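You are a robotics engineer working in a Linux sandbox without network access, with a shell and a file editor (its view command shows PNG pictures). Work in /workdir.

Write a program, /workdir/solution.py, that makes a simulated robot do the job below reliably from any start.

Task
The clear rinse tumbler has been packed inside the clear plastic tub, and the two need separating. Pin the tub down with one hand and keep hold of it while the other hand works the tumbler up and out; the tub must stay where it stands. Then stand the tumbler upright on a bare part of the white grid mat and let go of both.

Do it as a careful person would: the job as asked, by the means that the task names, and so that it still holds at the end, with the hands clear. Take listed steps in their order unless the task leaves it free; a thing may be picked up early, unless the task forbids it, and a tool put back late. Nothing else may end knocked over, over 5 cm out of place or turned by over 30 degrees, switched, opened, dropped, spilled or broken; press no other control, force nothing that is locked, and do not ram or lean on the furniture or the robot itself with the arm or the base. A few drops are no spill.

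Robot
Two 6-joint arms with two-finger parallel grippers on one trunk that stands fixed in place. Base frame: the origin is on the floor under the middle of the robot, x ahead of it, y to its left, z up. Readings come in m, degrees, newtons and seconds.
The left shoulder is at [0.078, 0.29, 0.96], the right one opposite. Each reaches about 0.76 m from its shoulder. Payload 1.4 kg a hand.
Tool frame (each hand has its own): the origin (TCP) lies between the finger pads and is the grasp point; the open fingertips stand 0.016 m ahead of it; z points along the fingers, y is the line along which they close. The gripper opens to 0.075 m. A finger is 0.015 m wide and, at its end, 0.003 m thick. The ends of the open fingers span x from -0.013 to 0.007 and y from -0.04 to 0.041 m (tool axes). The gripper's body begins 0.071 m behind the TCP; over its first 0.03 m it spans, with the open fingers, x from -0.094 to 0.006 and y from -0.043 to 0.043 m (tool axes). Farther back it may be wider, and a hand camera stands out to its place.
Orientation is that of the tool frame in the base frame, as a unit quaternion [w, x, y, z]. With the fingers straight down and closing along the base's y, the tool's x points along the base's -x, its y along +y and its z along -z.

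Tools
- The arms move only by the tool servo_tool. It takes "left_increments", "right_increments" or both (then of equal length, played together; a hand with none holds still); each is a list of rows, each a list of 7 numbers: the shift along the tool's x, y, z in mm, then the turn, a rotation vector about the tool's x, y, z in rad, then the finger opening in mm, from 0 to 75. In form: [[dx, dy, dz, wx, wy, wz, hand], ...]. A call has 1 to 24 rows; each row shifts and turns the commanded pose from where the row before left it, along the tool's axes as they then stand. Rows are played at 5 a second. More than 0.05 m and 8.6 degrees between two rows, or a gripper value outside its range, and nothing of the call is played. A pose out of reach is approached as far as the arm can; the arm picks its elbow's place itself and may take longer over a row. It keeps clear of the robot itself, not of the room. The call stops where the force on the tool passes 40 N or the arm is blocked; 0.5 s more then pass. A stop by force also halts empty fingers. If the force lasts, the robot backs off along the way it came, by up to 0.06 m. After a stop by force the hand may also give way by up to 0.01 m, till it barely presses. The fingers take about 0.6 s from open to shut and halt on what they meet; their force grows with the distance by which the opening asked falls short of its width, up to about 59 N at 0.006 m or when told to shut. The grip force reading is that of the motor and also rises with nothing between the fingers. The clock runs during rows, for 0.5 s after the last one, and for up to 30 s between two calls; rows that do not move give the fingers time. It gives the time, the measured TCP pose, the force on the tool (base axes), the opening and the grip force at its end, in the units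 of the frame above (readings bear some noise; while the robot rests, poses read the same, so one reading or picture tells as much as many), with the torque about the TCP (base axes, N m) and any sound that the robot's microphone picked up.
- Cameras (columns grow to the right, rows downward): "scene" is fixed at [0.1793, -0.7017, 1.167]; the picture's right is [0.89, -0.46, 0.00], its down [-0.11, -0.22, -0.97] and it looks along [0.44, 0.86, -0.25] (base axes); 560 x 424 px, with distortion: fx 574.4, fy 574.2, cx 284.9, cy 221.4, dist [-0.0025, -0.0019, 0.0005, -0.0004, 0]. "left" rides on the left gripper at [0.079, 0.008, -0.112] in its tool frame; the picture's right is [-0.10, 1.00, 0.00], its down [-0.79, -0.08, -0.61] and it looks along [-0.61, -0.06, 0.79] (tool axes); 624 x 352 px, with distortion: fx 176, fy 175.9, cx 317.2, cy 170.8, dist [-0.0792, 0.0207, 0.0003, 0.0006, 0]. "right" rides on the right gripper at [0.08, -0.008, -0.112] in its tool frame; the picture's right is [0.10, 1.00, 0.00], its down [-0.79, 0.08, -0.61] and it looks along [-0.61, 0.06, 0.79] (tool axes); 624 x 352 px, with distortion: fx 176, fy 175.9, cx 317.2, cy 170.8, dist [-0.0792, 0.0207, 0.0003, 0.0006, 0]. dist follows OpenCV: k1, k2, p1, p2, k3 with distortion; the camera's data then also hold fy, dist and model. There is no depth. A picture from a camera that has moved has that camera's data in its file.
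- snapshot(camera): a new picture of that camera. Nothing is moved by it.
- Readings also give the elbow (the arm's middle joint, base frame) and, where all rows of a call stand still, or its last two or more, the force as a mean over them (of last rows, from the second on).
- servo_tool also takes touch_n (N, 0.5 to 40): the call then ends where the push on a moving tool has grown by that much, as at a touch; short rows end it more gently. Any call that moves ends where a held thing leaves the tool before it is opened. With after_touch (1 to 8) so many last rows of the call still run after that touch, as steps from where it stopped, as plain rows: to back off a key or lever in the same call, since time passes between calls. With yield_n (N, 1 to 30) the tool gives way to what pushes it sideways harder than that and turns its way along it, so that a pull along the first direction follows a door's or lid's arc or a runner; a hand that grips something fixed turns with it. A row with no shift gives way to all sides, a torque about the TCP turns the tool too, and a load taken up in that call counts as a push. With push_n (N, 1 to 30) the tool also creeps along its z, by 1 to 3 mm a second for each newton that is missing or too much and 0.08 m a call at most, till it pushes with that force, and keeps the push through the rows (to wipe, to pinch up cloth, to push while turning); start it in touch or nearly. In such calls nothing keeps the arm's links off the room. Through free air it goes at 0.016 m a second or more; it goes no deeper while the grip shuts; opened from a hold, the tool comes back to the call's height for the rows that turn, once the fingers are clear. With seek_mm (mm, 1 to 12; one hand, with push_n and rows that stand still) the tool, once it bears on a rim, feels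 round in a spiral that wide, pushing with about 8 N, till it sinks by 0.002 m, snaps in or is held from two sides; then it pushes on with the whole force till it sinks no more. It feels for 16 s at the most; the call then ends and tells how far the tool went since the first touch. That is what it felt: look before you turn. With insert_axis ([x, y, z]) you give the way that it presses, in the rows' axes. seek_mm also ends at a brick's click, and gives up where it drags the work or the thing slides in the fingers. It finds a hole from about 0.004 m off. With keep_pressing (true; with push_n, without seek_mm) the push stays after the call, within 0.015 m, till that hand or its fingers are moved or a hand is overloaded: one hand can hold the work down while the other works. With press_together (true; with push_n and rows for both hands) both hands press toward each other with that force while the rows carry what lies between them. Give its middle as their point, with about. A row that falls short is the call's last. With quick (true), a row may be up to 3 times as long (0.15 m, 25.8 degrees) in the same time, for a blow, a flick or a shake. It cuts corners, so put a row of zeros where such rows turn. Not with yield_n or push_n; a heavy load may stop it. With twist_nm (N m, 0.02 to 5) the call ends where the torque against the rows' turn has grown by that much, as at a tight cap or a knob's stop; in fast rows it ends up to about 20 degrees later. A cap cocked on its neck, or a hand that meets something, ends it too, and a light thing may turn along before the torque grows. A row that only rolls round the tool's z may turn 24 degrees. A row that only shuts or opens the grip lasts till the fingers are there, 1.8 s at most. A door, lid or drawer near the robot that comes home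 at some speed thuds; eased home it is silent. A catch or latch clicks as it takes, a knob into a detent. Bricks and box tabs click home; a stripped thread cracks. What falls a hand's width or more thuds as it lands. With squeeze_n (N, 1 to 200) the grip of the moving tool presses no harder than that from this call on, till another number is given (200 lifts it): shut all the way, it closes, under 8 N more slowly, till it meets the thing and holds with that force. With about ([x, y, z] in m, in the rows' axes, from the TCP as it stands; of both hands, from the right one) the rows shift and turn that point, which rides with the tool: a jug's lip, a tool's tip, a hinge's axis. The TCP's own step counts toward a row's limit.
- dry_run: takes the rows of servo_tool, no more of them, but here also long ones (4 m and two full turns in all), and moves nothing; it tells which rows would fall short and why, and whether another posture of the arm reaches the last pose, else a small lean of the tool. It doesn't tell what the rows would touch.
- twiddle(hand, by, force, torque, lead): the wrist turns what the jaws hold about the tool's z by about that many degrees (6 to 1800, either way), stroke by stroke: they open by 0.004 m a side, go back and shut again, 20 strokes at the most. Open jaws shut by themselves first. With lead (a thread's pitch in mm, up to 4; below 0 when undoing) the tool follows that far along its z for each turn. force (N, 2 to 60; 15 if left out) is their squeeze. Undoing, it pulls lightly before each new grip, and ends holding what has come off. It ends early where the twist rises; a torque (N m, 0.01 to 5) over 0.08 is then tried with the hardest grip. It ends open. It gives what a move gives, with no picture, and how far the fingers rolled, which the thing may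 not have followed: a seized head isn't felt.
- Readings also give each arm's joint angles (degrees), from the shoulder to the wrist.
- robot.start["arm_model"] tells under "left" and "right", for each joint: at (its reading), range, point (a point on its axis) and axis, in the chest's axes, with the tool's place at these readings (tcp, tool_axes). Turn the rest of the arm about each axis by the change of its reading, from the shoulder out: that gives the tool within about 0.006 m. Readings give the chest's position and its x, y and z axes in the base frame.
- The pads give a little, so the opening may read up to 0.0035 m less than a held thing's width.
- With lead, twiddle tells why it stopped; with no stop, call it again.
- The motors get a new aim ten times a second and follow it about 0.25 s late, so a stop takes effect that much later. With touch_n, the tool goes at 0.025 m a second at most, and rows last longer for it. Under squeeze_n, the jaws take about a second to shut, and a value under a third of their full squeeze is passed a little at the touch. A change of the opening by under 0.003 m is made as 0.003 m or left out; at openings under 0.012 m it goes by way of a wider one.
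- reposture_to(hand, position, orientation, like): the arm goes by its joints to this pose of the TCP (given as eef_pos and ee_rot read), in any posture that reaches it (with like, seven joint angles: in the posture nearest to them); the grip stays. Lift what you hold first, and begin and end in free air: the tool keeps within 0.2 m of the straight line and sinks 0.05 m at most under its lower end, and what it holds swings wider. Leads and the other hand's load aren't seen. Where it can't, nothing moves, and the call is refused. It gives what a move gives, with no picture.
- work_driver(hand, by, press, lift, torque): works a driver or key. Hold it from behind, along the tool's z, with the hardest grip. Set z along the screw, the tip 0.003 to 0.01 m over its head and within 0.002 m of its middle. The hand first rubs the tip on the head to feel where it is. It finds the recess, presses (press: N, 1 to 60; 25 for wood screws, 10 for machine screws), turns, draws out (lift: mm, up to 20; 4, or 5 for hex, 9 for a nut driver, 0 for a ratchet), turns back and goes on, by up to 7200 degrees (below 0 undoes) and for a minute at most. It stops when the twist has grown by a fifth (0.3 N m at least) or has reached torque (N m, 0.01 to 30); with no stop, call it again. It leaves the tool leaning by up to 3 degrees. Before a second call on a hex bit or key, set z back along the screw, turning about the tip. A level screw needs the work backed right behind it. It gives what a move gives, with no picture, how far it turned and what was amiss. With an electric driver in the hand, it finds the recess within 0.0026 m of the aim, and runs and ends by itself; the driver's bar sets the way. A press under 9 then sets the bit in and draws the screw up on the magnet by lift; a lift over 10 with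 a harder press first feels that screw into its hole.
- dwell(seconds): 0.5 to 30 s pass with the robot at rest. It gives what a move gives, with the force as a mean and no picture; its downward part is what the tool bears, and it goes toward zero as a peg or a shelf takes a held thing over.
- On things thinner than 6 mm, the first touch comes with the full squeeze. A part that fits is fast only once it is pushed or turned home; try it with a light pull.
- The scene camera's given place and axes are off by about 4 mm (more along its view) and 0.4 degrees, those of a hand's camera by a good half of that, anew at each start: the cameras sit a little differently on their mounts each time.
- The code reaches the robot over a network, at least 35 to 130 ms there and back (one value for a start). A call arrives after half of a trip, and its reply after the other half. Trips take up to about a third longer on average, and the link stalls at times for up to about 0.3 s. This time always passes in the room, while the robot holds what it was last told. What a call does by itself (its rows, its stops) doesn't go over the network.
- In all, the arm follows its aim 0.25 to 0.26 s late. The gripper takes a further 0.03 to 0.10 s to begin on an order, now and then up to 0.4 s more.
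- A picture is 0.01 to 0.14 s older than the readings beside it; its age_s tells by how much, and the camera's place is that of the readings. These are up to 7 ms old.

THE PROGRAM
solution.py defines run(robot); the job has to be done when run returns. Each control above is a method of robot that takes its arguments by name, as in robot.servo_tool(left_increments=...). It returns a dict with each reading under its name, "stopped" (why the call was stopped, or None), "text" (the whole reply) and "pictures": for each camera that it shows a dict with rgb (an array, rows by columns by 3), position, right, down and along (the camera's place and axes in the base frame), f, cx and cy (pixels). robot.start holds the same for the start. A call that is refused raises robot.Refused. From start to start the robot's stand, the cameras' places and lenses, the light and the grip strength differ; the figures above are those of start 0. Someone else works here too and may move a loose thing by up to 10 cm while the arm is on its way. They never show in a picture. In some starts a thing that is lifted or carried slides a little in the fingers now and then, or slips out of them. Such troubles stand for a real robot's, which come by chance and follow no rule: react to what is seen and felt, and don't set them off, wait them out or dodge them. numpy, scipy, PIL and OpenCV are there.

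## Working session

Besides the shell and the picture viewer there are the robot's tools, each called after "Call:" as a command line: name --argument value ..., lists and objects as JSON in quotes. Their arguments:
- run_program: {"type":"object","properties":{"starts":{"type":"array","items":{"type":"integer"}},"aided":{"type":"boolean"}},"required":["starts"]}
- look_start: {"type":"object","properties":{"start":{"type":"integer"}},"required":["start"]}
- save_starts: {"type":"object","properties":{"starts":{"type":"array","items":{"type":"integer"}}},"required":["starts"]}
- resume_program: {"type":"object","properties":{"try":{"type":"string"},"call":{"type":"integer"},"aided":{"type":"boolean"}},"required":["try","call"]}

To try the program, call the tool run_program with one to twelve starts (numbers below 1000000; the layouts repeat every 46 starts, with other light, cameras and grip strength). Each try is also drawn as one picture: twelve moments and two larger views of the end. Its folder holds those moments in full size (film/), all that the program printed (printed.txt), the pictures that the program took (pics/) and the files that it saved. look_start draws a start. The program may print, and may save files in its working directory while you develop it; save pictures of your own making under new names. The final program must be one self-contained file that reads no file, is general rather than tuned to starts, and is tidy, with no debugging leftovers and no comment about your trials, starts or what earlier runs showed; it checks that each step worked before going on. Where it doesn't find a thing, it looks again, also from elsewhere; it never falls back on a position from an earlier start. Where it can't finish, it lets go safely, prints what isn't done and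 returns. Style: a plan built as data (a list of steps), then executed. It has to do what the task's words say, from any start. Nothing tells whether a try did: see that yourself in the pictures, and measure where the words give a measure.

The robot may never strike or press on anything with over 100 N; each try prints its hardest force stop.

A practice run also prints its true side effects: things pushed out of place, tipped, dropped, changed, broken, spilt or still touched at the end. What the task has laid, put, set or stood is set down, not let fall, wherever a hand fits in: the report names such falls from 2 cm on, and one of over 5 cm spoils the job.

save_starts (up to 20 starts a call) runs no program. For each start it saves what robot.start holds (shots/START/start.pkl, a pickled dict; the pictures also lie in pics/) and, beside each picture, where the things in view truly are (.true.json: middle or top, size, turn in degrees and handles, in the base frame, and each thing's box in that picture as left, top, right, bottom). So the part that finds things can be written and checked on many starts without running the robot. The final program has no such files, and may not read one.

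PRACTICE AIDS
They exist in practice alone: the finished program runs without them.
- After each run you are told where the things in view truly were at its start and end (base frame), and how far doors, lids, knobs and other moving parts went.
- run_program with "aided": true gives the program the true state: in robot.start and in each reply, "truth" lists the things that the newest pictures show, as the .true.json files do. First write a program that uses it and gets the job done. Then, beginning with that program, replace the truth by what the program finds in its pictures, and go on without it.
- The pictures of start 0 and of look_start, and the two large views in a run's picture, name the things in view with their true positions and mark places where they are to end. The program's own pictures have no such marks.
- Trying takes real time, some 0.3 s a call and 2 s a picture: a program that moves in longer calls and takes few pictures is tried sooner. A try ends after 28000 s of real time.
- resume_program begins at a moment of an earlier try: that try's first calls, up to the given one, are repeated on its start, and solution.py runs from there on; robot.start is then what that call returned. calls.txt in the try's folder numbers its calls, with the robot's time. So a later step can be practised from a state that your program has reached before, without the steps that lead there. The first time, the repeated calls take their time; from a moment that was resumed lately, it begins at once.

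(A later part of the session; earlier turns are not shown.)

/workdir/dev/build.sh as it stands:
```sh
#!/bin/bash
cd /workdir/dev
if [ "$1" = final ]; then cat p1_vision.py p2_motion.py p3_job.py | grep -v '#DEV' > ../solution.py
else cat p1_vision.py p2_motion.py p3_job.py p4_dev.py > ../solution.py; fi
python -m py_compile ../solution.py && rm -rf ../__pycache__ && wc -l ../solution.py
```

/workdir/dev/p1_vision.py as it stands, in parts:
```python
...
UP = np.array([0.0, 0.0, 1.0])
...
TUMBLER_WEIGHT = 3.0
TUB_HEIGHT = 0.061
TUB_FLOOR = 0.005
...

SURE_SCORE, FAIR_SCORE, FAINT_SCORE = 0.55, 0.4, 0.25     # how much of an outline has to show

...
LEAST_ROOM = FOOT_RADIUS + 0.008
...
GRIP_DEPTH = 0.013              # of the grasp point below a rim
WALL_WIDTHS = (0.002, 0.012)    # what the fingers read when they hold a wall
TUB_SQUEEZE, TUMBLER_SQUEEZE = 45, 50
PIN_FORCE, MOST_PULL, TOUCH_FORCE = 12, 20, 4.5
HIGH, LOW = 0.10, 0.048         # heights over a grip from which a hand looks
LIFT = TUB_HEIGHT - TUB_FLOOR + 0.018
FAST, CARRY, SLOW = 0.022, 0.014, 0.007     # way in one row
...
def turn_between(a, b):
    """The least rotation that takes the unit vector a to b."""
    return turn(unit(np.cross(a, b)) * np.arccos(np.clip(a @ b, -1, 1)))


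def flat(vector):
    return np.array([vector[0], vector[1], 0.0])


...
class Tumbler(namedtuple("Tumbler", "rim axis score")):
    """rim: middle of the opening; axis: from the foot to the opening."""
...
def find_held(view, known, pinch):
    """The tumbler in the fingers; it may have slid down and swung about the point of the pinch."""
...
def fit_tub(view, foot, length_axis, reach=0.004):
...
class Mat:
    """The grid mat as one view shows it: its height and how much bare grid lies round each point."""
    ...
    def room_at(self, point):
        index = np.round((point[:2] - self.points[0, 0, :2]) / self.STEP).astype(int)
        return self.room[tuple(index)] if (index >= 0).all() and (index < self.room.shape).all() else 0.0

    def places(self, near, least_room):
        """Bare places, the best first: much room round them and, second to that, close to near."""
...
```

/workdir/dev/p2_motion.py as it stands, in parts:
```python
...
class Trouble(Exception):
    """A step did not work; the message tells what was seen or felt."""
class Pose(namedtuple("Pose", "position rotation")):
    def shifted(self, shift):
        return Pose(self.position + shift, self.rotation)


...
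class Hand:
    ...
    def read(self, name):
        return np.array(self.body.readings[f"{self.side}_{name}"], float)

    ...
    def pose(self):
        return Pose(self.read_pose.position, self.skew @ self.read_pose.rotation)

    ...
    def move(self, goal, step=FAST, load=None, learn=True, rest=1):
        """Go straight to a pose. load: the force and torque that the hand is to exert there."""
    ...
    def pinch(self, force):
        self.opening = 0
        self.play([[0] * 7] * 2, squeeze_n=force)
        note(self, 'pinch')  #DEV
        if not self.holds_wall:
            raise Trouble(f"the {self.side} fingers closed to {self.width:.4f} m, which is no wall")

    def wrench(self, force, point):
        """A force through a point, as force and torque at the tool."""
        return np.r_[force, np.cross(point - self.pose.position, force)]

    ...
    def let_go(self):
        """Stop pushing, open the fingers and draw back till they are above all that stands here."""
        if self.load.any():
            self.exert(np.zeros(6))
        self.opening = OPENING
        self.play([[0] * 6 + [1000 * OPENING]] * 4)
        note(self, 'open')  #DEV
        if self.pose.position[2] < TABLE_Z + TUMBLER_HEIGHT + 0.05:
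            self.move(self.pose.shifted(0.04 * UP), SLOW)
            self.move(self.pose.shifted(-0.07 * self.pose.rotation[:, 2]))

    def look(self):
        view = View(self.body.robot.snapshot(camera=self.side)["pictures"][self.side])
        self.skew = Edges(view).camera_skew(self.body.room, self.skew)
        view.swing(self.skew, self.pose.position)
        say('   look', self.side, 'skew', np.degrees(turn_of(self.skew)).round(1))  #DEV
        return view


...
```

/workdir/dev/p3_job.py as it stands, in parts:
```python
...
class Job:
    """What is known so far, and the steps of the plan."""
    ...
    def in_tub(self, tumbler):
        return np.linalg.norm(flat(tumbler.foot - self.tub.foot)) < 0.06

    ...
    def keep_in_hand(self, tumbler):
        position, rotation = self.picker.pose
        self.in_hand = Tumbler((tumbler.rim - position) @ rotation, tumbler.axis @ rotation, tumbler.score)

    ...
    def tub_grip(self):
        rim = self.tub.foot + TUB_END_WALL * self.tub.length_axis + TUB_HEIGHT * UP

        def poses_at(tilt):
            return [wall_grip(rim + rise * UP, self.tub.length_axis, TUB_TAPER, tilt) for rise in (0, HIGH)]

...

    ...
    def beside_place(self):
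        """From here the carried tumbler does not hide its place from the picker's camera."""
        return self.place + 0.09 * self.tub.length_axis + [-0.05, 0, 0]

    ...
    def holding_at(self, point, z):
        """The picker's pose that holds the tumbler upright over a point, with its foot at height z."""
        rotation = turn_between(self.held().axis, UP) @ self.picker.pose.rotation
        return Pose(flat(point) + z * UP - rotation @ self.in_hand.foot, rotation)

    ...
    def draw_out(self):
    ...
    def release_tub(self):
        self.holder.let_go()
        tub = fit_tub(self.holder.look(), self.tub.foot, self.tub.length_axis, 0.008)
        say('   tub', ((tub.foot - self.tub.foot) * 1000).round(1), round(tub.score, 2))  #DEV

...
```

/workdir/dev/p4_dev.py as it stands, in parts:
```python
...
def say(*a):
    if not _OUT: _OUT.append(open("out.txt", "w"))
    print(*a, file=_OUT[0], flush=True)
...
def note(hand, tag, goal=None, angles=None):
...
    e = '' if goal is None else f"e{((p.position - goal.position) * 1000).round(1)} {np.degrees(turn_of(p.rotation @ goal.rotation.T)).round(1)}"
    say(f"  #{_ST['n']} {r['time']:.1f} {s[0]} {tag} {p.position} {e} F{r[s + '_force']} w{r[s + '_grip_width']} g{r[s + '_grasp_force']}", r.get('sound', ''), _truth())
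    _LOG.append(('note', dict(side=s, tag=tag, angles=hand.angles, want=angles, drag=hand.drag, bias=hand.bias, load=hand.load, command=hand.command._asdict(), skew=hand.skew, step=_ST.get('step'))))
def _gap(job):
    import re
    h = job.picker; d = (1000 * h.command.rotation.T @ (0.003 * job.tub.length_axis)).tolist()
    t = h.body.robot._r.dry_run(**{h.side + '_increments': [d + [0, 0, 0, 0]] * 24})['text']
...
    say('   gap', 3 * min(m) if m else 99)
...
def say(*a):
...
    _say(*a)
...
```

```bash
cd /workdir; cat dev/p3_job.py; cat dev/p4_dev.py
```

```text
# ---------------------------------------------------------------------------------- the job

class Job:
    """What is known so far, and the steps of the plan."""

    def __init__(self, robot):
        self.hands = Body(robot).hands
        self.picker, self.holder = self.hands
        self.tumbler = self.tub = self.place = None
        self.in_hand = None         # the tumbler in the picker's tool frame
        self.carry_z = None         # height of its foot that clears the tub
        self.freed = False          # it has been out of the tub
        self.lifted = False         # it hangs in the picker's fingers

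    # Seeing

    def in_tub(self, tumbler):
        return np.linalg.norm(flat(tumbler.foot - self.tub.foot)) < 0.06

    def sight(self, view, near, reach):
        """Take the tumbler from a view, and the tub round it unless that is held. True if seen."""
        rim = flat(near) + (TABLE_Z + TUB_FLOOR + TUMBLER_HEIGHT) * UP
        for tumbler in find_tumblers(view, rim, reach):
            known = self.holder.holds_wall or (self.freed and not self.in_tub(tumbler))
            tub = self.tub if known else find_tub_round(view, tumbler)
            say('   sight', tumbler.rim, np.degrees(tumbler.axis[:2]).round(1), round(tumbler.score, 2), tub.foot, tub.length_axis[:2].round(3), round(tub.score, 2))  #DEV
            if known or tub.score > FAIR_SCORE and tub.score + tumbler.score > 2 * SURE_SCORE:
                self.tumbler, self.tub = tumbler, tub
                return True
        return False

    def sight_again(self, hand):
        view = hand.look()
        return any(self.sight(view, self.tumbler.rim, reach) for reach in (0.04, 0.18))

    def keep_in_hand(self, tumbler):
        position, rotation = self.picker.pose
        self.in_hand = Tumbler((tumbler.rim - position) @ rotation, tumbler.axis @ rotation, tumbler.score)

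    def held(self):
        if not self.picker.holds_wall:
            raise Trouble("the tumbler has left the fingers")
        position, rotation = self.picker.pose
        return Tumbler(position + rotation @ self.in_hand.rim, rotation @ self.in_hand.axis, self.in_hand.score)

    def look_at_held(self):
        """Measure anew how the tumbler sits in the fingers, as it may have slid. Gives the view."""
        view = self.picker.look()
        known = self.held()
        fits = [fit_tumbler(view, known.rim - slide * known.axis, known.axis, may_lean=True)
                for slide in (0, 0.005, 0.01)]
        best = max(fits, key=lambda fit: fit.score)
        say('   held', best.rim.round(4), 'd', ((best.rim - known.rim) * 1000).round(1), 'lean', np.degrees(best.axis[:2]).round(1), 'was', np.degrees(known.axis[:2]).round(1), round(best.score, 2))  #DEV
        if best.score > FAINT_SCORE:
            self.keep_in_hand(best)
        self.tumbler = self.held()
        return view

    # Poses

    def tub_grip(self):
        rim = self.tub.foot + TUB_END_WALL * self.tub.length_axis + TUB_HEIGHT * UP

        def poses_at(tilt):
            return [wall_grip(rim + rise * UP, self.tub.length_axis, TUB_TAPER, tilt) for rise in (0, HIGH)]

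        return poses_at(self.holder.arm.best_tilt(HOLDING_TILTS, poses_at))[0]

    def tumbler_grip(self, tumbler, tilt):
        """On the side away from the holder; the tool follows a lean, but not far toward that hand."""
        rim, axis, _ = tumbler
        toward_holder = self.tub.length_axis
        wall = rim - (RIM_RADIUS - 0.001) * turn_between(UP, axis) @ toward_holder
        up = unit(axis - max(axis @ toward_holder - 0.1, 0) * toward_holder)
        return wall_grip(wall, -turn_between(UP, up) @ toward_holder, TUMBLER_TAPER, tilt, up)

    def beside_place(self):
        """From here the carried tumbler does not hide its place from the picker's camera."""
        return self.place + 0.09 * self.tub.length_axis + [-0.05, 0, 0]

    def picker_tilt(self):
        stations = [self.tumbler] + [Tumbler(foot + TUMBLER_HEIGHT * UP, UP, 1)
                                     for foot in (self.beside_place(), self.place)]
        return self.picker.arm.best_tilt(PICKING_TILTS, lambda tilt: [
            self.tumbler_grip(tumbler, tilt).shifted(rise * UP) for tumbler in stations for rise in (0, HIGH)])

    def holding_at(self, point, z):
        """The picker's pose that holds the tumbler upright over a point, with its foot at height z."""
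        rotation = turn_between(self.held().axis, UP) @ self.picker.pose.rotation
        return Pose(flat(point) + z * UP - rotation @ self.in_hand.foot, rotation)

    # Parts of steps

    def make_room(self):
        if not self.holder.holds_wall:
            self.holder.move(self.tub_grip().shifted(0.1 * self.tub.length_axis + HIGH * UP))

    def hover(self, hand, grip):
        """Bring a hand high over its grip, following the things if they have been moved."""
        for _ in range(4):
            if hand is self.picker:
                self.make_room()
            aimed = grip()
            hand.move(aimed.shifted(HIGH * UP))
            if not self.sight_again(hand):
                break
            if np.linalg.norm(grip().position - aimed.position) < 0.02:
                return
        raise Trouble(f"the {hand.side} hand has lost sight of the tumbler")

    def press_tub(self, force):
        self.holder.exert(self.holder.wrench(-force * UP, self.tub.foot))

    def work_loose(self):
        """The tumbler is wedged in and gives slowly, so the pull grows only while it hardly rises."""
        hand = self.picker
        begin, pinned_at = hand.pose, self.holder.pose.position
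        pull, risen = TUMBLER_WEIGHT + 1, 0.0
        for _ in range(50):
            hand.move(begin.shifted((risen + 0.002) * UP), SLOW, hand.wrench(pull * UP, self.held().rim),
                      learn=False, rest=10)
            if not self.holder.holds_wall or np.linalg.norm(self.holder.pose.position - pinned_at) > 0.012:
                raise Trouble("the tub does not stay down")
            gain = hand.pose.position[2] - begin.position[2] - risen
            risen += gain
            say('    pull', round(pull, 1), round(risen * 1000, 1), self.holder.read('force'), ((self.holder.pose.position - pinned_at) * 1000).round(1))  #DEV
            if risen > 0.022:
                return
            if gain < 0.0005 and pull < MOST_PULL:
                pull += 1
                if pull + 2 > PIN_FORCE:
                    self.press_tub(pull + 2)
        raise Trouble("the tumbler does not come loose")

    def touch_down(self, point, z):
        """Lower the tumbler till what lies at about height z takes its weight."""
        hand = self.picker
        hand.move(self.holding_at(point, z + 0.012), SLOW, rest=3)
        goal, hanging = self.holding_at(point, z), hand.read("force")[2]
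        for depth in np.arange(0.008, 0.04, 0.005):
            hand.move(goal.shifted(-depth * UP), SLOW / 2, learn=False, rest=3)
            self.tumbler = self.held()
            say('    down', round(depth * 1000), round(hand.read("force")[2] - hanging, 1), round((hand.pose.position[2] - goal.position[2]) * 1000, 1), _truth()[:26])  #DEV
            if hand.read("force")[2] - hanging > TOUCH_FORCE:
                hand.exert(np.zeros(6))
                self.lifted = False
                return
        raise Trouble("nothing was felt under the tumbler")

    # Steps

    def find_tumbler(self):
        if self.tumbler and self.sight_again(self.picker):
            return
        for x, y, z in LOOKOUTS:
            for hand in (self.picker, self.holder):
                if not hand.holds_wall and self.sight(hand.look_down_from([x, hand.sign * y, z]), [x + 0.05, 0], 0.28):
                    return
        raise Trouble("no standing tumbler is to be seen")

    def find_place(self):
        if self.place is not None:
            return
        self.picker, self.holder = self.hands[::1 if self.tub.length_axis[1] < 0 else -1]
        hand = self.picker
        for x, y, z in LOOKOUTS:
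            view = hand.look_down_from([x, hand.sign * y, z])
            mat = Mat(view, np.array([x + 0.15, hand.sign * y, TABLE_Z + MAT_THICKNESS]), 0.25)
            place = next(mat.places(self.tumbler.rim, LEAST_ROOM / 2), None)
            for _ in range(3):
                say('   place', place)  #DEV
                if place is None:
                    break
                mat = Mat(hand.look_down_from(place + [-0.04, 0, 0.15]), place, 0.15)
                seen_from, place = place, next(mat.places(self.tumbler.rim, LEAST_ROOM), None)
                if place is not None and np.linalg.norm(flat(place - seen_from)) < 0.04:
                    self.place = place
                    say('   chosen', place, round(mat.room_at(place), 4))  #DEV
                    return
        raise Trouble("no bare part of the mat is to be seen")

    def reach_tumbler(self):
        hand = self.picker
        self.hover(hand, lambda: self.tumbler_grip(self.tumbler, self.picker_tilt()))
        tilt = self.picker_tilt()
        say('   tilt', np.degrees(tilt).round())  #DEV
        hand.move(self.tumbler_grip(self.tumbler, tilt).shifted(LOW * UP))
        view = hand.look()
        tumbler = upright_unless_leaning(view, fit_tumbler(view, self.tumbler.rim, self.tumbler.axis, may_lean=True))
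        say('   low', tumbler.rim, np.degrees(tumbler.axis[:2]).round(1), round(tumbler.score, 2), ((tumbler.rim - self.tumbler.rim) * 1000).round(1))  #DEV
        if tumbler.score < SURE_SCORE:
            raise Trouble("the tumbler is no longer where it was seen")
        self.tumbler = tumbler
        hand.straddle(self.tumbler_grip(tumbler, tilt))
        self.keep_in_hand(tumbler)
        self.carry_z = tumbler.lowest + LIFT

    def pin_tub(self):
        hand, straddled = self.holder, self.tumbler
        if not self.in_tub(straddled):
            return
        if not hand.holds_wall:
            self.hover(hand, self.tub_grip)
            say('   views differ', ((self.tumbler.rim - straddled.rim) * 1000).round(1))  #DEV
            if np.linalg.norm(flat(self.tumbler.rim - straddled.rim)) > 0.03:
                raise Trouble("the tub has been moved")
            hand.settle(self.tub_grip().shifted(LOW * UP))
            hand.straddle(self.tub_grip())
            hand.pinch(TUB_SQUEEZE)
        self.press_tub(PIN_FORCE)
        if not hand.holds_wall:
            raise Trouble("the tub has left the fingers")

    def take_tumbler(self):
        self.picker.pinch(TUMBLER_SQUEEZE)
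        _gap(self)  #DEV
        self.look_at_held()

    def draw_out(self):
        hand = self.picker
        begin = hand.pose
        if self.in_tub(self.tumbler):
            self.work_loose()
        self.lifted = True
        hand.move(begin.shifted(0.05 * UP), SLOW, hand.wrench(TUMBLER_WEIGHT * UP, self.held().rim))
        hand.move(begin.shifted(LIFT * UP), SLOW)
        _gap(self)  #DEV
        self.look_at_held()
        self.freed = True

    def carry(self):
        hand = self.picker
        hand.move(self.holding_at(self.held().foot, self.carry_z), SLOW, hand.wrench(TUMBLER_WEIGHT * UP, self.held().rim))
        for _ in range(3):
            hand.move(self.holding_at(self.beside_place(), self.carry_z), CARRY)
            mat = Mat(self.look_at_held(), self.place, 0.15)
            say('   room', round(mat.room_at(self.place), 4), round(mat.z, 4), next(mat.places(self.place, 0.01), None))  #DEV
            if mat.room_at(self.place) > LEAST_ROOM:
                hand.move(self.holding_at(self.place, self.carry_z), CARRY)
                return
            self.place = next(mat.places(self.place, LEAST_ROOM / 2), self.place)
        raise Trouble("the place on the mat is no longer bare")

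    def set_down(self):
        self.picker.move(self.holding_at(self.place, self.place[2] + 0.03), CARRY)
        mat = Mat(self.look_at_held(), self.place, 0.1)
        say('   mat z', round(mat.z, 4), round(self.place[2], 4))  #DEV
        self.touch_down(self.place, mat.z if abs(mat.z - self.place[2]) < 0.012 else self.place[2])

    def release_tumbler(self):
        self.picker.let_go()
        self.find_tumbler()
        offset = self.tumbler.rim - TUMBLER_HEIGHT * UP - self.place
        say('   stands', (offset * 1000).round(1), np.degrees(self.tumbler.lean).round(1))  #DEV
        if self.tumbler.lean > np.radians(10) or np.linalg.norm(offset) > 0.02:
            raise Trouble("the tumbler does not stand upright at its place")

    def release_tub(self):
        self.holder.let_go()
        tub = fit_tub(self.holder.look(), self.tub.foot, self.tub.length_axis, 0.008)
        say('   tub', ((tub.foot - self.tub.foot) * 1000).round(1), round(tub.score, 2))  #DEV

    # Setbacks

    def recover(self):
        """Bring the hands into a known state, and tell the step to go on with."""
        if self.lifted and self.picker.holds_wall:
            return Job.carry
        self.lifted = False
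        with suppress(Trouble):
            self.picker.let_go()
        if not self.holder.holds_wall:
            with suppress(Trouble):
                self.holder.let_go()
        return Job.find_tumbler

    def give_up(self):
        if self.lifted and self.picker.holds_wall:
            with suppress(Trouble):
                self.picker.move(self.holding_at(self.place, self.carry_z), CARRY)
            with suppress(Trouble):
                self.touch_down(self.held().foot, self.place[2])
        for hand in (self.picker, self.holder):
            with suppress(Trouble):
                hand.let_go()


PLAN = [
    ("find the tumbler", Job.find_tumbler),
    ("find a bare part of the mat", Job.find_place),
    ("reach for the tumbler", Job.reach_tumbler),
    ("pin the tub", Job.pin_tub),
    ("take hold of the tumbler", Job.take_tumbler),
    ("draw the tumbler out", Job.draw_out),
    ("carry it to the mat", Job.carry),
    ("set it down", Job.set_down),
    ("let go of the tumbler", Job.release_tumbler),
    ("let go of the tub", Job.release_tub),
]


def run(robot):
    job = Job(robot)
    names, steps = zip(*PLAN)
    index = setbacks = 0
    while index < len(PLAN):
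        say('STEP', names[index])  #DEV
        try:
            steps[index](job)
            index += 1
        except Trouble as trouble:
            say('TROUBLE', names[index], trouble)  #DEV
            print(f"Could not {names[index]}: {trouble}.")
            setbacks += 1
            if setbacks > MOST_SETBACKS:
                job.give_up()
                print("Not done:", ", ".join(names[index:]) + ".")
                return
            index = steps.index(job.recover())
    print("The tumbler stands on the mat and the tub is where it stood.")


import pickle as _pickle, traceback as _tb, time as _time
np.set_printoptions(precision=4, suppress=True, linewidth=220)
_LOG = []; _OUT = []; _ST = {}
def say(*a):
    if not _OUT: _OUT.append(open("out.txt", "w"))
    print(*a, file=_OUT[0], flush=True)
def _truth():
    t = {x['name']: x for x in _ST.get('truth', [])}
    return ' '.join(f"{k[:3]}{t[k]['centre']} y{t[k].get('yaw')} t{t[k].get('tilt')}" for k in ('brush glass', 'box for scraps') if k in t)
def note(hand, tag, goal=None, angles=None):
    r = hand.body.readings; s = hand.side; p = hand.pose
    e = '' if goal is None else f"e{((p.position - goal.position) * 1000).round(1)} {np.degrees(turn_of(p.rotation @ goal.rotation.T)).round(1)}"
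    say(f"  #{_ST['n']} {r['time']:.1f} {s[0]} {tag} {p.position} {e} F{r[s + '_force']} w{r[s + '_grip_width']} g{r[s + '_grasp_force']}", r.get('sound', ''), _truth())
    _LOG.append(('note', dict(side=s, tag=tag, angles=hand.angles, want=angles, drag=hand.drag, bias=hand.bias, load=hand.load, command=hand.command._asdict(), skew=hand.skew, step=_ST.get('step'))))
def _gap(job):
    import re
    h = job.picker; d = (1000 * h.command.rotation.T @ (0.003 * job.tub.length_axis)).tolist()
    t = h.body.robot._r.dry_run(**{h.side + '_increments': [d + [0, 0, 0, 0]] * 24})['text']
    m = [int(x) for x in re.findall(r'row (\d+): ', t)]
    say('   gap', 3 * min(m) if m else 99)
class _Spy:
    def __init__(s, robot):
        s._r = robot; s.start = robot.start; s.Refused = robot.Refused; _LOG.append(('start', robot.start)); _ST['n'] = 0
    def __getattr__(s, name):
        def call(**kw):
            r = getattr(s._r, name)(**kw); _ST['n'] += 1
            _LOG.append((f"{_ST.get('step')}:{name}", r))
            if r.get('truth'): _ST['truth'] = r['truth']
            odd = {k: v for k, v in r.items() if not k.startswith(('left_', 'right_', 'chest', 'left joints', 'right joints')) and k not in ('time', 'text', 'truth', 'pictures') and v}
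            if odd: say('      ODD', odd)
            return r
        return call
_say = say
def say(*a):
    if a and isinstance(a[0], str) and a[0] == 'STEP': _ST['step'] = a[1]
    _say(*a)
_run = run
def run(robot):
    try:
        _run(_Spy(robot))
    except Exception:
        say(_tb.format_exc()); raise
    finally:
        say('cpu', _time.process_time())
        _pickle.dump(_LOG, open('log.pkl', 'wb'))
```

```bash
cd /workdir; cat dev/out.sh dev/summ.py dev/slide.py dev/drift.py dev/mkexp.sh; ls runs/026; ls runs/026/* | head -30
```

```text
#!/bin/bash
sed 's/array//g; s/np.float64//g; s/  */ /g' /workdir/runs/$1/out.txt
import sys,glob,re,pickle,numpy as np
def sq(l): return re.sub(r'\s+',' ',l).replace('[ ','[').replace(' ]',']').strip()
for d in sorted(sum([glob.glob(f'/workdir/runs/{a}_*') for a in sys.argv[1:]],[])):
    T=[sq(l) for l in open(d+'/out.txt').read().splitlines()]
    g=lambda k:[l[len(k):].strip() for l in T if l.startswith(k)]
    P=[l.split()[:2] for l in g('pull')]
    tm=[l.split()[1] for l in T if l.startswith('#')]
    print=lambda *a:sys.stdout.write(' '.join(map(str,a)).replace("'",'')+'\n')
    print('==',d.split('/')[-1],'t',tm[-1:],'tilt',g('tilt'),'gap',g('gap'),'pull',len(P),P[-2:],'chosen',[l.split()[-1] for l in g('chosen')],'room',[l.split()[0] for l in g('room')],'matz',g('mat z'))
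    print('   held',[l.split()[-1] for l in g('held')],'down',[' '.join(l.split()[:3]) for l in g('down')],'stands',g('stands'),'tub',g('tub'),'differ',g('views differ'))
    for l in T:
        if 'sound' in l and 'ODD' in l or 'Error' in l or 'TROUBLE' in l: print('  ',l[:220])
import sys,glob,re,numpy as np
for d in sorted(sum([glob.glob(f'/workdir/runs/{a}_*') for a in sys.argv[1:]],[])):
    o=[];step='';last=None
    for l in open(d+'/out.txt'):
        if l.startswith('STEP'):step=l.split()[1]
        m=re.search(r'#(\d+) ([\d.]+) l (\w+) \[(.*?)\] .* w([\d.]+) g.*bru(\[.*?\]) y([-\d.]+) t(\d+)',l)
        if m and step in('take','draw','carry','set'):
            rel=(float(m[4].split()[2])-eval(m[6])[2])*1000;w=float(m[5])*1000
            if last is None or m[3]=='pinch' or abs(rel-last[0])>2.5 or abs(w-last[1])>0.25:
                o.append(f"{step[:2]}@{m[2]}:{rel:.0f}/w{w:.1f}/t{m[8]}/z{eval(m[6])[2]*1000-808:.0f}");last=rel,w
        if 'TROUBLE' in l:o.append('!')
    print(d[-12:-9],d[-3:],' '.join(o))
import sys,glob,re,numpy as np
for d in sorted(sum([glob.glob(f'/workdir/runs/{a}_*') for a in sys.argv[1:]],[])):
    o=[];last=None;step='';t0=None
    for l in open(d+'/out.txt'):
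        if l.startswith('STEP'):step=l.split()[1]
        m=re.search(r'#(\d+) ([\d.]+) (\w) (\w+) .*box(\[.*?\]) y([-\d.]+) t(\d+)',l)
        if m:
            p=np.r_[np.array(eval(m[5]))*1000,float(m[6]),int(m[7])]
            if t0 is None:t0=last=p
            if np.abs(p-last).max()>=1.9:
                o.append(f"{step}/{m[3]}-{m[4]}{(p-t0).round().astype(int).tolist()}".replace(' ',''));last=p
    print(d[-3:],' '.join(o))
#!/bin/bash
# solution = library + experiment + dev wrapper
cd /workdir/dev; cat p1_vision.py p2_motion.py p3_job.py $1 p4_dev.py > ../solution.pyls: cannot access 'runs/026': No such file or directory
ls: cannot access 'runs/026/*': No such file or directory
```

```bash
cd /workdir; ls runs | tail -20; python dev/slide.py 026; python dev/slide.py 024 023 022 021; dev/out.sh $(basename runs/026_*132) | sed -n '/STEP take/,$p' | cut -c1-230 | head -70
```

```text
021_start119
022_start116
023_start116
024_start116
025_start117
025_start119
025_start122
025_start123
025_start124
025_start125
025_start126
025_start127
026_start125
026_start127
026_start128
026_start129
026_start130
026_start131
026_start132
026_start133
026 125 ta@32.3:30/w6.0/t3/z5
026 127 ta@34.9:24/w6.2/t5/z7 dr@38.5:24/w5.5/t5/z9 dr@58.6:36/w4.2/t3/z13
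026 128 ta@29.6:35/w5.5/t5/z5 dr@44.1:37/w5.3/t4/z11
026 129 ta@31.8:39/w6.0/t4/z5 dr@51.9:41/w5.9/t3/z13 ca@81.3:42/w5.6/t1/z78 se@85.6:41/w5.3/t2/z28
026 130 ta@29.7:29/w6.8/t4/z5 dr@33.2:28/w5.3/t6/z7 dr@80.9:39/w4.8/t4/z50
026 131 ta@31.0:23/w5.3/t5/z5 dr@34.6:24/w5.0/t5/z7 dr@71.5:47/w2.6/t2/z59 ca@75.3:39/w2.6/t14/z63 ca@78.9:53/w2.6/t11/z77 se@80.9:58/w2.3/t6/z22 se@83.1:55/w2.3/t2/z10 se@87.5:52/w2.3/t0/z0
026 132 ta@32.8:37/w5.9/t4/z6 dr@39.2:40/w5.9/t3/z9 dr@50.4:40/w5.6/t3/z13 ca@75.4:70/w2.5/t6/z50 ca@78.0:70/w1.9/t25/z46 ! ca@79.4:70/w2.2/t26/z39 ca@81.0:112/w26.0/t0/z-2 ta@91.4:37/w5.0/t3/z-1
026 133 ta@31.1:34/w5.4/t3/z5
021 119 
022 116 
023 116 
024 116 
STEP take hold of the tumbler
 #23 32.8 l pinch [0.439 0.0212 0.8513] F[0.3, -1.1, 4.1] w0.0059 g57.7 bru[0.446, -0.007, 0.814] y89.0 t4 box[0.446, -0.034, 0.79] y90.0 t0
 gap 48
 look left skew [2.5 1.1 2.8]
 held [ 0.4444 -0.0158 0.8656] d [ 0.2 -0.8 1.4] lean [0.8 1.2] was [-0.4 0. ] 0.17
STEP draw the tumbler out
 #25 36.4 l move [0.4398 0.0206 0.8556] e[ 0.8 -0.6 2.3] [-0.3 -0. 0.6] F[0.5, 0.9, -3.3] w0.0059 g56.1 bru[0.446, -0.008, 0.816] y89.0 t3 box[0.446, -0.034, 0.79] y90.0 t0
 pull 4.0 4.3 [-2.6 -1.7 13.5] [ 0.1 -0.2 0. ]
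 #26 39.2 l move [0.4398 0.0205 0.8574] e[ 0.8 -0.7 -0.2] [-0.2 0. 0.4] F[-0.8, -0.4, -5.2] w0.0059 g56.5 bru[0.446, -0.008, 0.817] y89.0 t3 box[0.446, -0.035, 0.79] y90.0 t0
 pull 4.0 6.1 [-2.1 -1.8 13.8] [ 0.1 -0.3 0. ]
 #27 42.0 l move [0.4392 0.0201 0.8588] e[ 0.2 -1.1 -0.6] [-0.2 0. 0.4] F[3.2, -2.5, -4.2] w0.0059 g56.4 bru[0.445, -0.008, 0.819] y89.0 t3 box[0.446, -0.035, 0.79] y90.0 t0
 pull 4.0 7.5 [-3. -0.9 13.9] [ 0.3 -0.2 0. ]
 #28 44.8 l move [0.4396 0.021 0.8595] e[ 0.6 -0.2 -1.3] [-0.3 -0. 0.4] F[2.8, -2.6, -4.3] w0.0059 g56.5 bru[0.445, -0.008, 0.819] y89.0 t3 box[0.445, -0.035, 0.79] y90.0 t0
 pull 4.0 8.2 [-2.1 -0.2 13.1] [ 0.4 -0.2 0. ]
 #29 47.6 l move [0.4393 0.02 0.8606] e[ 0.3 -1.2 -0.9] [-0.2 0.1 0.3] F[0.3, 0.8, -5.2] w0.0059 g56.5 bru[0.445, -0.008, 0.82] y89.0 t3 box[0.445, -0.035, 0.79] y90.0 t0
 pull 4.0 9.3 [-1.6 -1.5 14.1] [ 0.4 -0.3 0. ]
 #30 50.4 l move [0.4398 0.021 0.861 ] e[ 0.8 -0.2 -1.6] [-0.1 0.1 0.4] F[1.6, -0.7, -4.8] w0.0056 g56.0 bru[0.445, -0.008, 0.821] y89.0 t3 box[0.445, -0.035, 0.79] y90.0 t0
 pull 4.0 9.7 [-1. -0.6 13.7] [ 0.5 -0.4 0. ]
 #31 53.2 l move [0.4396 0.0201 0.8619] e[ 0.6 -1.1 -1.1] [-0.1 0.1 0.3] F[2.1, -1.0, -5.3] w0.0056 g56.3 bru[0.445, -0.008, 0.821] y89.0 t3 box[0.445, -0.035, 0.79] y90.0 t0
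 pull 5.0 10.6 [-2.2 -0.2 14.6] [ 0.5 -0.4 0. ]
 #32 56.0 l move [0.4395 0.0207 0.8625] e[ 0.5 -0.5 -1.4] [-0.1 0.1 0.3] F[1.1, -0.3, -6.1] w0.0056 g56.3 bru[0.445, -0.008, 0.822] y89.0 t3 box[0.445, -0.035, 0.79] y90.0 t0
 pull 5.0 11.2 [-0.6 -0.7 13.9] [ 0.5 -0.4 0. ]
 #33 58.8 l move [0.4392 0.0204 0.863 ] e[ 0.2 -0.8 -1.5] [-0.1 0.1 0.3] F[1.5, -1.9, -6.4] w0.0056 g56.8 bru[0.445, -0.008, 0.822] y89.0 t3 box[0.445, -0.035, 0.79] y90.0 t0
 pull 5.0 11.7 [-1.9 -0.4 13.1] [ 0.5 -0.5 0. ]
 #34 61.6 l move [0.4395 0.0209 0.8642] e[ 0.5 -0.3 -0.8] [-0.1 0.1 0.4] F[2.9, -2.9, -7.2] w0.0056 g56.5 bru[0.445, -0.008, 0.823] y89.0 t3 box[0.445, -0.035, 0.79] y90.0 t0
 pull 6.0 12.9 [-2. -1. 14.] [ 0.6 -0.5 0. ]
 #35 64.4 l move [0.439 0.0204 0.8647] e[ 0. -0.8 -1.5] [-0.1 0.1 0.3] F[3.6, -2.3, -7.4] w0.0056 g56.2 bru[0.445, -0.008, 0.824] y89.0 t3 box[0.445, -0.035, 0.79] y90.0 t0
 pull 6.0 13.4 [-1.1 -0.8 13.2] [ 0.6 -0.5 0. ]
 #36 67.2 l move [0.4393 0.0208 0.865 ] e[ 0.3 -0.4 -1.7] [-0.1 0.1 0.3] F[3.1, -1.3, -7.0] w0.0056 g56.4 bru[0.445, -0.008, 0.824] y89.0 t3 box[0.445, -0.035, 0.79] y90.0 t0
 pull 6.0 13.7 [-2.6 -0.7 13. ] [ 0.6 -0.5 0. ]
 #37 70.0 l move [0.4397 0.0198 0.8766] e[ 0.7 -1.4 9.6] [-0.9 -0.5 0.2] F[0.5, -0.1, -4.7] w0.0056 g56.2 bru[0.445, -0.009, 0.837] y89.0 t4 box[0.445, -0.035, 0.79] y90.0 t0
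 pull 7.0 25.3 [-1.8 0. 13.7] [ 0.7 -0.6 0. ]
 #38 71.7 l move [0.4364 0.0228 0.8993] e[-2.6 1.6 -2. ] [0.4 0.6 0.1] F[-0.2, 0.8, -4.9] w0.0056 g56.3 bru[0.442, -0.006, 0.859] y89.0 t2 box[0.445, -0.035, 0.79] y91.0 t0
 #39 73.3 l move [0.439 0.0233 0.9258] e[0. 2.1 0.5] [0.3 0.4 0.2] F[4.9, -3.3, -2.6] w0.0056 g56.1 bru[0.443, -0.007, 0.885] y89.0 t2 box[0.445, -0.035, 0.79] y91.0 t0
 gap 99
 look left skew [2.1 1.6 2.6]
 held [ 0.4425 -0.0142 0.9403] d [-1.9 -1.3 1.7] lean [-0.3 2.2] was [0.5 0.1] 0.4
STEP carry it to the mat
 #41 75.4 l move [0.4386 0.0189 0.9284] e[-0.7 -1.4 2.1] [-0.4 -0.2 -0.3] F[-4.8, 3.8, -3.6] w0.0025 g58.2 bru[0.447, -0.007, 0.858] y105.0 t6 box[0.447, -0.035, 0.79] y90.0 t0
 #42 78.0 l move [0.5131 0.1095 0.9242] e[ 1.1 -1.6 -2.1] [-0.5 -0.1 -0. ] F[-5.9, 2.3, -3.6] w0.0019 g58.0 bru[0.502, 0.082, 0.854] y101.0 t25 box[0.447, -0.034, 0.79] y90.0 t0
 look left skew [1.1 2. 2.8]
TROUBLE carry it to the mat the tumbler has left the fingers
 #44 79.4 l move [0.5116 0.1114 0.9172] e[-1.5 1.9 -7. ] [0.7 1.1 0.1] F[-4.3, 1.5, -2.8] w0.0022 g58.2 bru[0.499, 0.085, 0.847] y101.0 t26 box[0.447, -0.034, 0.79] y90.0 t0
 #45 81.0 l open [0.5133 0.1107 0.9178] F[-1.2, 0.7, -1.0] w0.026 g0.0 bru[0.466, 0.101, 0.806] y104.0 t0 box[0.447, -0.035, 0.79] y90.0 t0
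STEP find the tumbler
 look left skew [0.3 2.3 2.3]
 sight [0.4673 0.0931 0.8579] [-3. 1.8] 0.78 [ 0.4387 -0.0288 0.7649] [-0.007 -1. ] 0.8
STEP find a bare part of the mat
STEP reach for the tumbler
 #47 83.9 l move [0.4682 0.1303 0.9429] e[ 2.5 0.8 -0.1] [ 0.5 -0.5 0.2] F[4.6, -2.0, 1.0] w0.026 g0.1 bru[0.466, 0.101, 0.806] y104.0 t0 box[0.447, -0.035, 0.79] y90.0 t0
 look left skew [0.9 2.3 1.9]
 sight [0.4651 0.0952 0.8616] [-0. 0.] 0.96 [ 0.4387 -0.0288 0.7649] [-0.007 -1. ] 0.8
 tilt 32.0
 #49 86.2 l move [0.4626 0.1314 0.8969] e[-0.2 -0.6 0.8] [-0.2 -0.1 0.1] F[0.6, -1.6, 2.0] w0.026 g0.1 bru[0.466, 0.101, 0.806] y104.0 t0 box[0.447, -0.035, 0.79] y90.0 t0
 look left skew [1.1 2.1 2.2]
 low [0.4659 0.0953 0.8594] [-0. 0.] 0.84 [ 0.8 0.1 -2.2]
 #51 88.4 l move [0.4631 0.1314 0.8571] e[-0.5 -0.7 -0.7] [ 0.2 0.1 -0.2] F[-1.6, -0.1, 2.1] w0.026 g0.1 bru[0.466, 0.101, 0.806] y104.0 t0 box[0.447, -0.035, 0.79] y90.0 t0
 #52 89.6 l move [0.4633 0.1314 0.8466] e[-0.3 -0.7 0.8] [ 0.1 -0. -0.2] F[-1.1, 0.0, 2.1] w0.026 g0.1 bru[0.466, 0.101, 0.806] y104.0 t0 box[0.447, -0.035, 0.79] y90.0 t0
STEP pin the tub
STEP take hold of the tumbler
 #53 91.4 l pinch [0.4627 0.1322 0.8443] F[-0.4, 0.1, 1.3] w0.005 g58.2 bru[0.464, 0.1, 0.807] y101.0 t3 box[0.447, -0.035, 0.79] y90.0 t0
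 gap 99
 look left skew [0.9 2. 1.9]
 held [0.4635 0.0953 0.8599] d [-1.7 -0.8 2.7] lean [-0.8 2.6] was [0.3 0.2] 0.55
STEP draw the tumbler out
 #55 94.2 l move [0.46 0.1343 0.8916] e[-2.7 2.1 -2.7] [ 0.2 1.3 -0.1] F[-0.4, -0.8, -5.2] w0.005 g58.1 bru[0.459, 0.102, 0.853] y101.0 t2 box[0.447, -0.035, 0.79] y90.0 t0
 #56 95.8 l move [0.4622 0.1323 0.9189] e[-0.5 0.1 0.6] [0.1 0. 0.4] F[5.9, -2.7, -4.1] w0.005 g58.0 bru[0.463, 0.102, 0.88] y101.0 t3 box[0.447, -0.035, 0.79] y90.0 t0
 gap 99
 look left skew [1. 2.4 2.2]
 held [0.4637 0.0955 0.9344] d [0.2 0.2 0. ] lean [-0.4 2.6] was [-0.5 2.3] 0.51
```

```bash
cd /workdir/dev; cat t25.py; python - <<'EOF'
import re
p='p3_job.py'; s=open(p).read()
a=s.index("    def keep_in_hand"); b=s.index("    # Poses")
s=s[:a]+'''    def keep_in_hand(self, tumbler):
        position, rotation = self.picker.pose
        self.in_hand = Tumbler((tumbler.rim - position) @ rotation, tumbler.axis @ rotation, tumbler.score)
        self.seen_width = self.picker.width

    def held(self):
        """The tumbler in the fingers. If they have closed further, it has slid toward their tips."""
        hand = self.picker
        if not hand.holds_wall:
            raise Trouble("the tumbler has left the fingers")
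        position, rotation = hand.pose
        rim, axis, score = self.in_hand
        slide = np.clip((self.seen_width - hand.width - 0.0004) * SLIDE_PER_WIDTH, 0, MOST_SLIDE)
        return Tumbler(position + rotation @ (rim - slide * axis), rotation @ axis, score)

    def look_at_held(self):
        """Measure anew how the tumbler sits in the fingers. Gives the view."""
        view = self.picker.look()
        known = self.held()  #DEV
        fit = find_held(view, self.held(), self.picker.pose.position)
        say('   held', fit.rim.round(4), 'd', ((fit.rim - known.rim) * 1000).round(1), 'lean', np.degrees(fit.axis[:2]).round(1), 'was', np.degrees(known.axis[:2]).round(1), round(fit.score, 2))  #DEV
        if fit.score > FAINT_SCORE:
            self.keep_in_hand(fit)
        self.tumbler = self.held()
        return view

'''+s[b:]
a=s.index("    def holding_at"); b=s.index("    # Parts of steps")
s=s[:a]+'''    def holding_at(self, point, z):
        """The picker's pose that holds the tumbler upright over a point, with its foot at height z."""
        tumbler, (position, rotation) = self.held(), self.picker.pose
        righting = turn_between(tumbler.axis, UP)
        return Pose(flat(point) + z * UP - righting @ (tumbler.foot - position), righting @ rotation)

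'''+s[b:]
s=s.replace('''        self.carry_z = None ''','''        self.seen_width = None      # what its fingers read when that was seen
        self.carry_z = None ''')
s=s.replace('''        self.picker.pinch(TUMBLER_SQUEEZE)
''','''        self.picker.pinch(TUMBLER_SQUEEZE)
        self.seen_width = self.picker.width
''')
a=s.index("    def draw_out"); b=s.index("    def set_down")
s=s[:a]+'''    def draw_out(self):
        hand = self.picker
        begin = hand.pose
        if self.in_tub(self.tumbler):
            self.work_loose()
        self.lifted = True
        hand.move(begin.shifted(0.05 * UP), SLOW, self.bearing(TUMBLER_WEIGHT))
        hand.move(begin.shifted(LIFT * UP), SLOW)
        _gap(self)  #DEV
        self.look_at_held()
        self.freed = True

    def carry(self):
        hand = self.picker
        for _ in range(3):
            self.lift_clear()
            hand.move(self.holding_at(self.beside_place(), self.carry_z), CARRY)
            mat = Mat(self.look_at_held(), self.place, 0.15)
            say('   room', round(mat.room_at(self.place), 4), round(mat.z, 4), next(mat.places(self.place, 0.01), None))  #DEV
            if mat.room_at(self.place) > LEAST_ROOM:
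                hand.move(self.holding_at(self.place, self.carry_z), CARRY)
                return
            self.place = next(mat.places(self.place, LEAST_ROOM / 2), self.place)
        raise Trouble("the place on the mat is no longer bare")

'''+s[b:]
s=s.replace('''    def work_loose(self):''','''    def bearing(self, force):
        return self.picker.wrench(force * UP, self.held().rim)

    def work_loose(self):''')
s=s.replace('''            hand.move(begin.shifted((risen + 0.002) * UP), SLOW, hand.wrench(pull * UP, self.held().rim),
                      learn=False, rest=10)''','''            hand.move(begin.shifted((risen + 0.002) * UP), SLOW, self.bearing(pull), learn=False, rest=10)''')
s=s.replace('''    def touch_down(self''','''    def lift_clear(self):
        """Raise the tumbler till it hangs above the height of the tub's rim."""
        for _ in range(4):
            if self.held().lowest > self.carry_z - 0.007:
                return
            self.picker.move(self.holding_at(self.held().foot, self.carry_z), SLOW, self.bearing(TUMBLER_WEIGHT))
            self.look_at_held()
        raise Trouble("the tumbler does not hang clear of the tub")

    def touch_down(self''')
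open(p,'w').write(s)
p='p1_vision.py'; s=open(p).read()
s=s.replace("SURE_SCORE, FAIR_SCORE, FAINT_SCORE = 0.55, 0.4, 0.25 ","SURE_SCORE, FAIR_SCORE, FAINT_SCORE = 0.55, 0.4, 0.3  ")
s=s.replace("WALL_WIDTHS = (0.002, 0.012)    # what the fingers read when they hold a wall\n","WALL_WIDTHS = (0.001, 0.012)    # what the fingers read when they hold a wall\nSLIDE_PER_WIDTH, MOST_SLIDE = 10, 0.03\n")
open(p,'w').write(s)
EOF
```

```text
import sys;sys.path.insert(0,'/workdir/dev')
from t8 import *
from multiprocessing import Pool
def one(run):
    o=[];ims=[]
    for d in load(run):
        if d['tag'][:4] in('take','draw','carr','set ') and d['cam']=='left' and 'brush glass' in d['truth'] and 0.001<d['read']['left_grip_width']<0.012:
            v0=View(d['pic']);sk=Edges(v0).camera_skew(np.eye(3),np.eye(3));v=mview(d);p=np.array(d['read']['left_eef_pos']);tr=d['truth']['brush glass']
            known=Tumbler(p+[0.003,-0.0375,0.013],UP,1);t0=time.time()
            f=find_held(v,known,p);e=((f.rim+f.foot)/2-tr['centre'])*1000
            o.append(f"{d['tag'][:2]} {f.score:.2f} s{(known.rim-f.rim)[2]*1000:.0f} e{e.round().astype(int).tolist()} {np.degrees(f.lean):.0f}/{tr['tilt']}".replace(', ',','))
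            if f.score<0.4:
                im=cv2.resize(v.rgb,None,fx=2,fy=2)
                for ring in (circle(f.rim,RIM_RADIUS,48,f.axis),circle(f.rim-FLOOR_RING_DEPTH*f.axis,FLOOR_RING_RADIUS,24,f.axis)):
                    for q in v.project(ring):cv2.circle(im,(int(q[0]*2),int(q[1]*2)),1,(255,0,0),-1)
                ims.append(im[60:460,360:780])
    return run[-3:]+' '+' | '.join(o),ims
if __name__=='__main__':
    R=Pool(2).map(one,sum([runs(a+'*') for a in sys.argv[1:]],[]))
    print('\n'.join(r[0] for r in R));ims=sum([r[1] for r in R],[])
    if ims:save('m',montage(ims[:8],4))
```

```bash
cd /workdir/dev; python - <<'EOF'
p='p3_job.py'; s=open(p).read()
a=s.index("    def release_tub"); b=s.index("    def give_up")
s=s[:a]+'''    def release_tub(self):
        self.holder.let_go()

    def check_tub(self):
        hand = self.holder
        for rise in (HIGH, HIGH + 0.03, HIGH + 0.06):
            hand.move(self.tub_grip().shifted(rise * UP))
            tub = fit_tub(hand.look(), self.tub.foot, self.tub.length_axis, 0.008)
            say('   tub', ((tub.foot - self.tub.foot) * 1000).round(1), round(tub.score, 2))  #DEV
            if tub.score > FAIR_SCORE:
                return
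        raise Trouble("the tub is not to be seen there")

    # Setbacks

    def recover(self, step):
        """Bring the hands into a known state after a step has failed, and tell the one to go on with."""
        if self.placed:
            return step
        if self.lifted and self.picker.holds_wall:
            return Job.carry
        self.lifted = False
        with suppress(Trouble):
            self.picker.let_go()
        if not self.holder.holds_wall:
            with suppress(Trouble):
                self.holder.let_go()
        return Job.find_tumbler

'''+s[b:]
s=s.replace('''        self.lifted = False         # it hangs in the picker's fingers
''','''        self.lifted = False         # it hangs in the picker's fingers
        self.placed = False         # it has been seen to stand on the mat
''')
s=s.replace('''            raise Trouble("the tumbler does not stand upright at its place")
''','''            raise Trouble("the tumbler does not stand upright at its place")
        self.placed = True
''')
s=s.replace('''    ("let go of the tub", Job.release_tub),
''','''    ("let go of the tub", Job.release_tub),
    ("make sure that the tub is where it stood", Job.check_tub),
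''')
s=s.replace("job.recover())","job.recover(steps[index]))")
open(p,'w').write(s)
p='p2_motion.py'; s=open(p).read()
s=s.replace('''        note(self, 'open')  #DEV
''','''        note(self, 'open')  #DEV
        if self.width < WALL_WIDTHS[1]:
            raise Trouble(f"the {self.side} fingers did not open")
''')
open(p,'w').write(s)
p='p1_vision.py'; s=open(p).read()
s=s.replace("LIFT = TUB_HEIGHT - TUB_FLOOR + 0.018","LIFT = TUB_HEIGHT - TUB_FLOOR + 0.021")
open(p,'w').write(s)
EOF
./build.sh
```

```text
1126 ../solution.py
```

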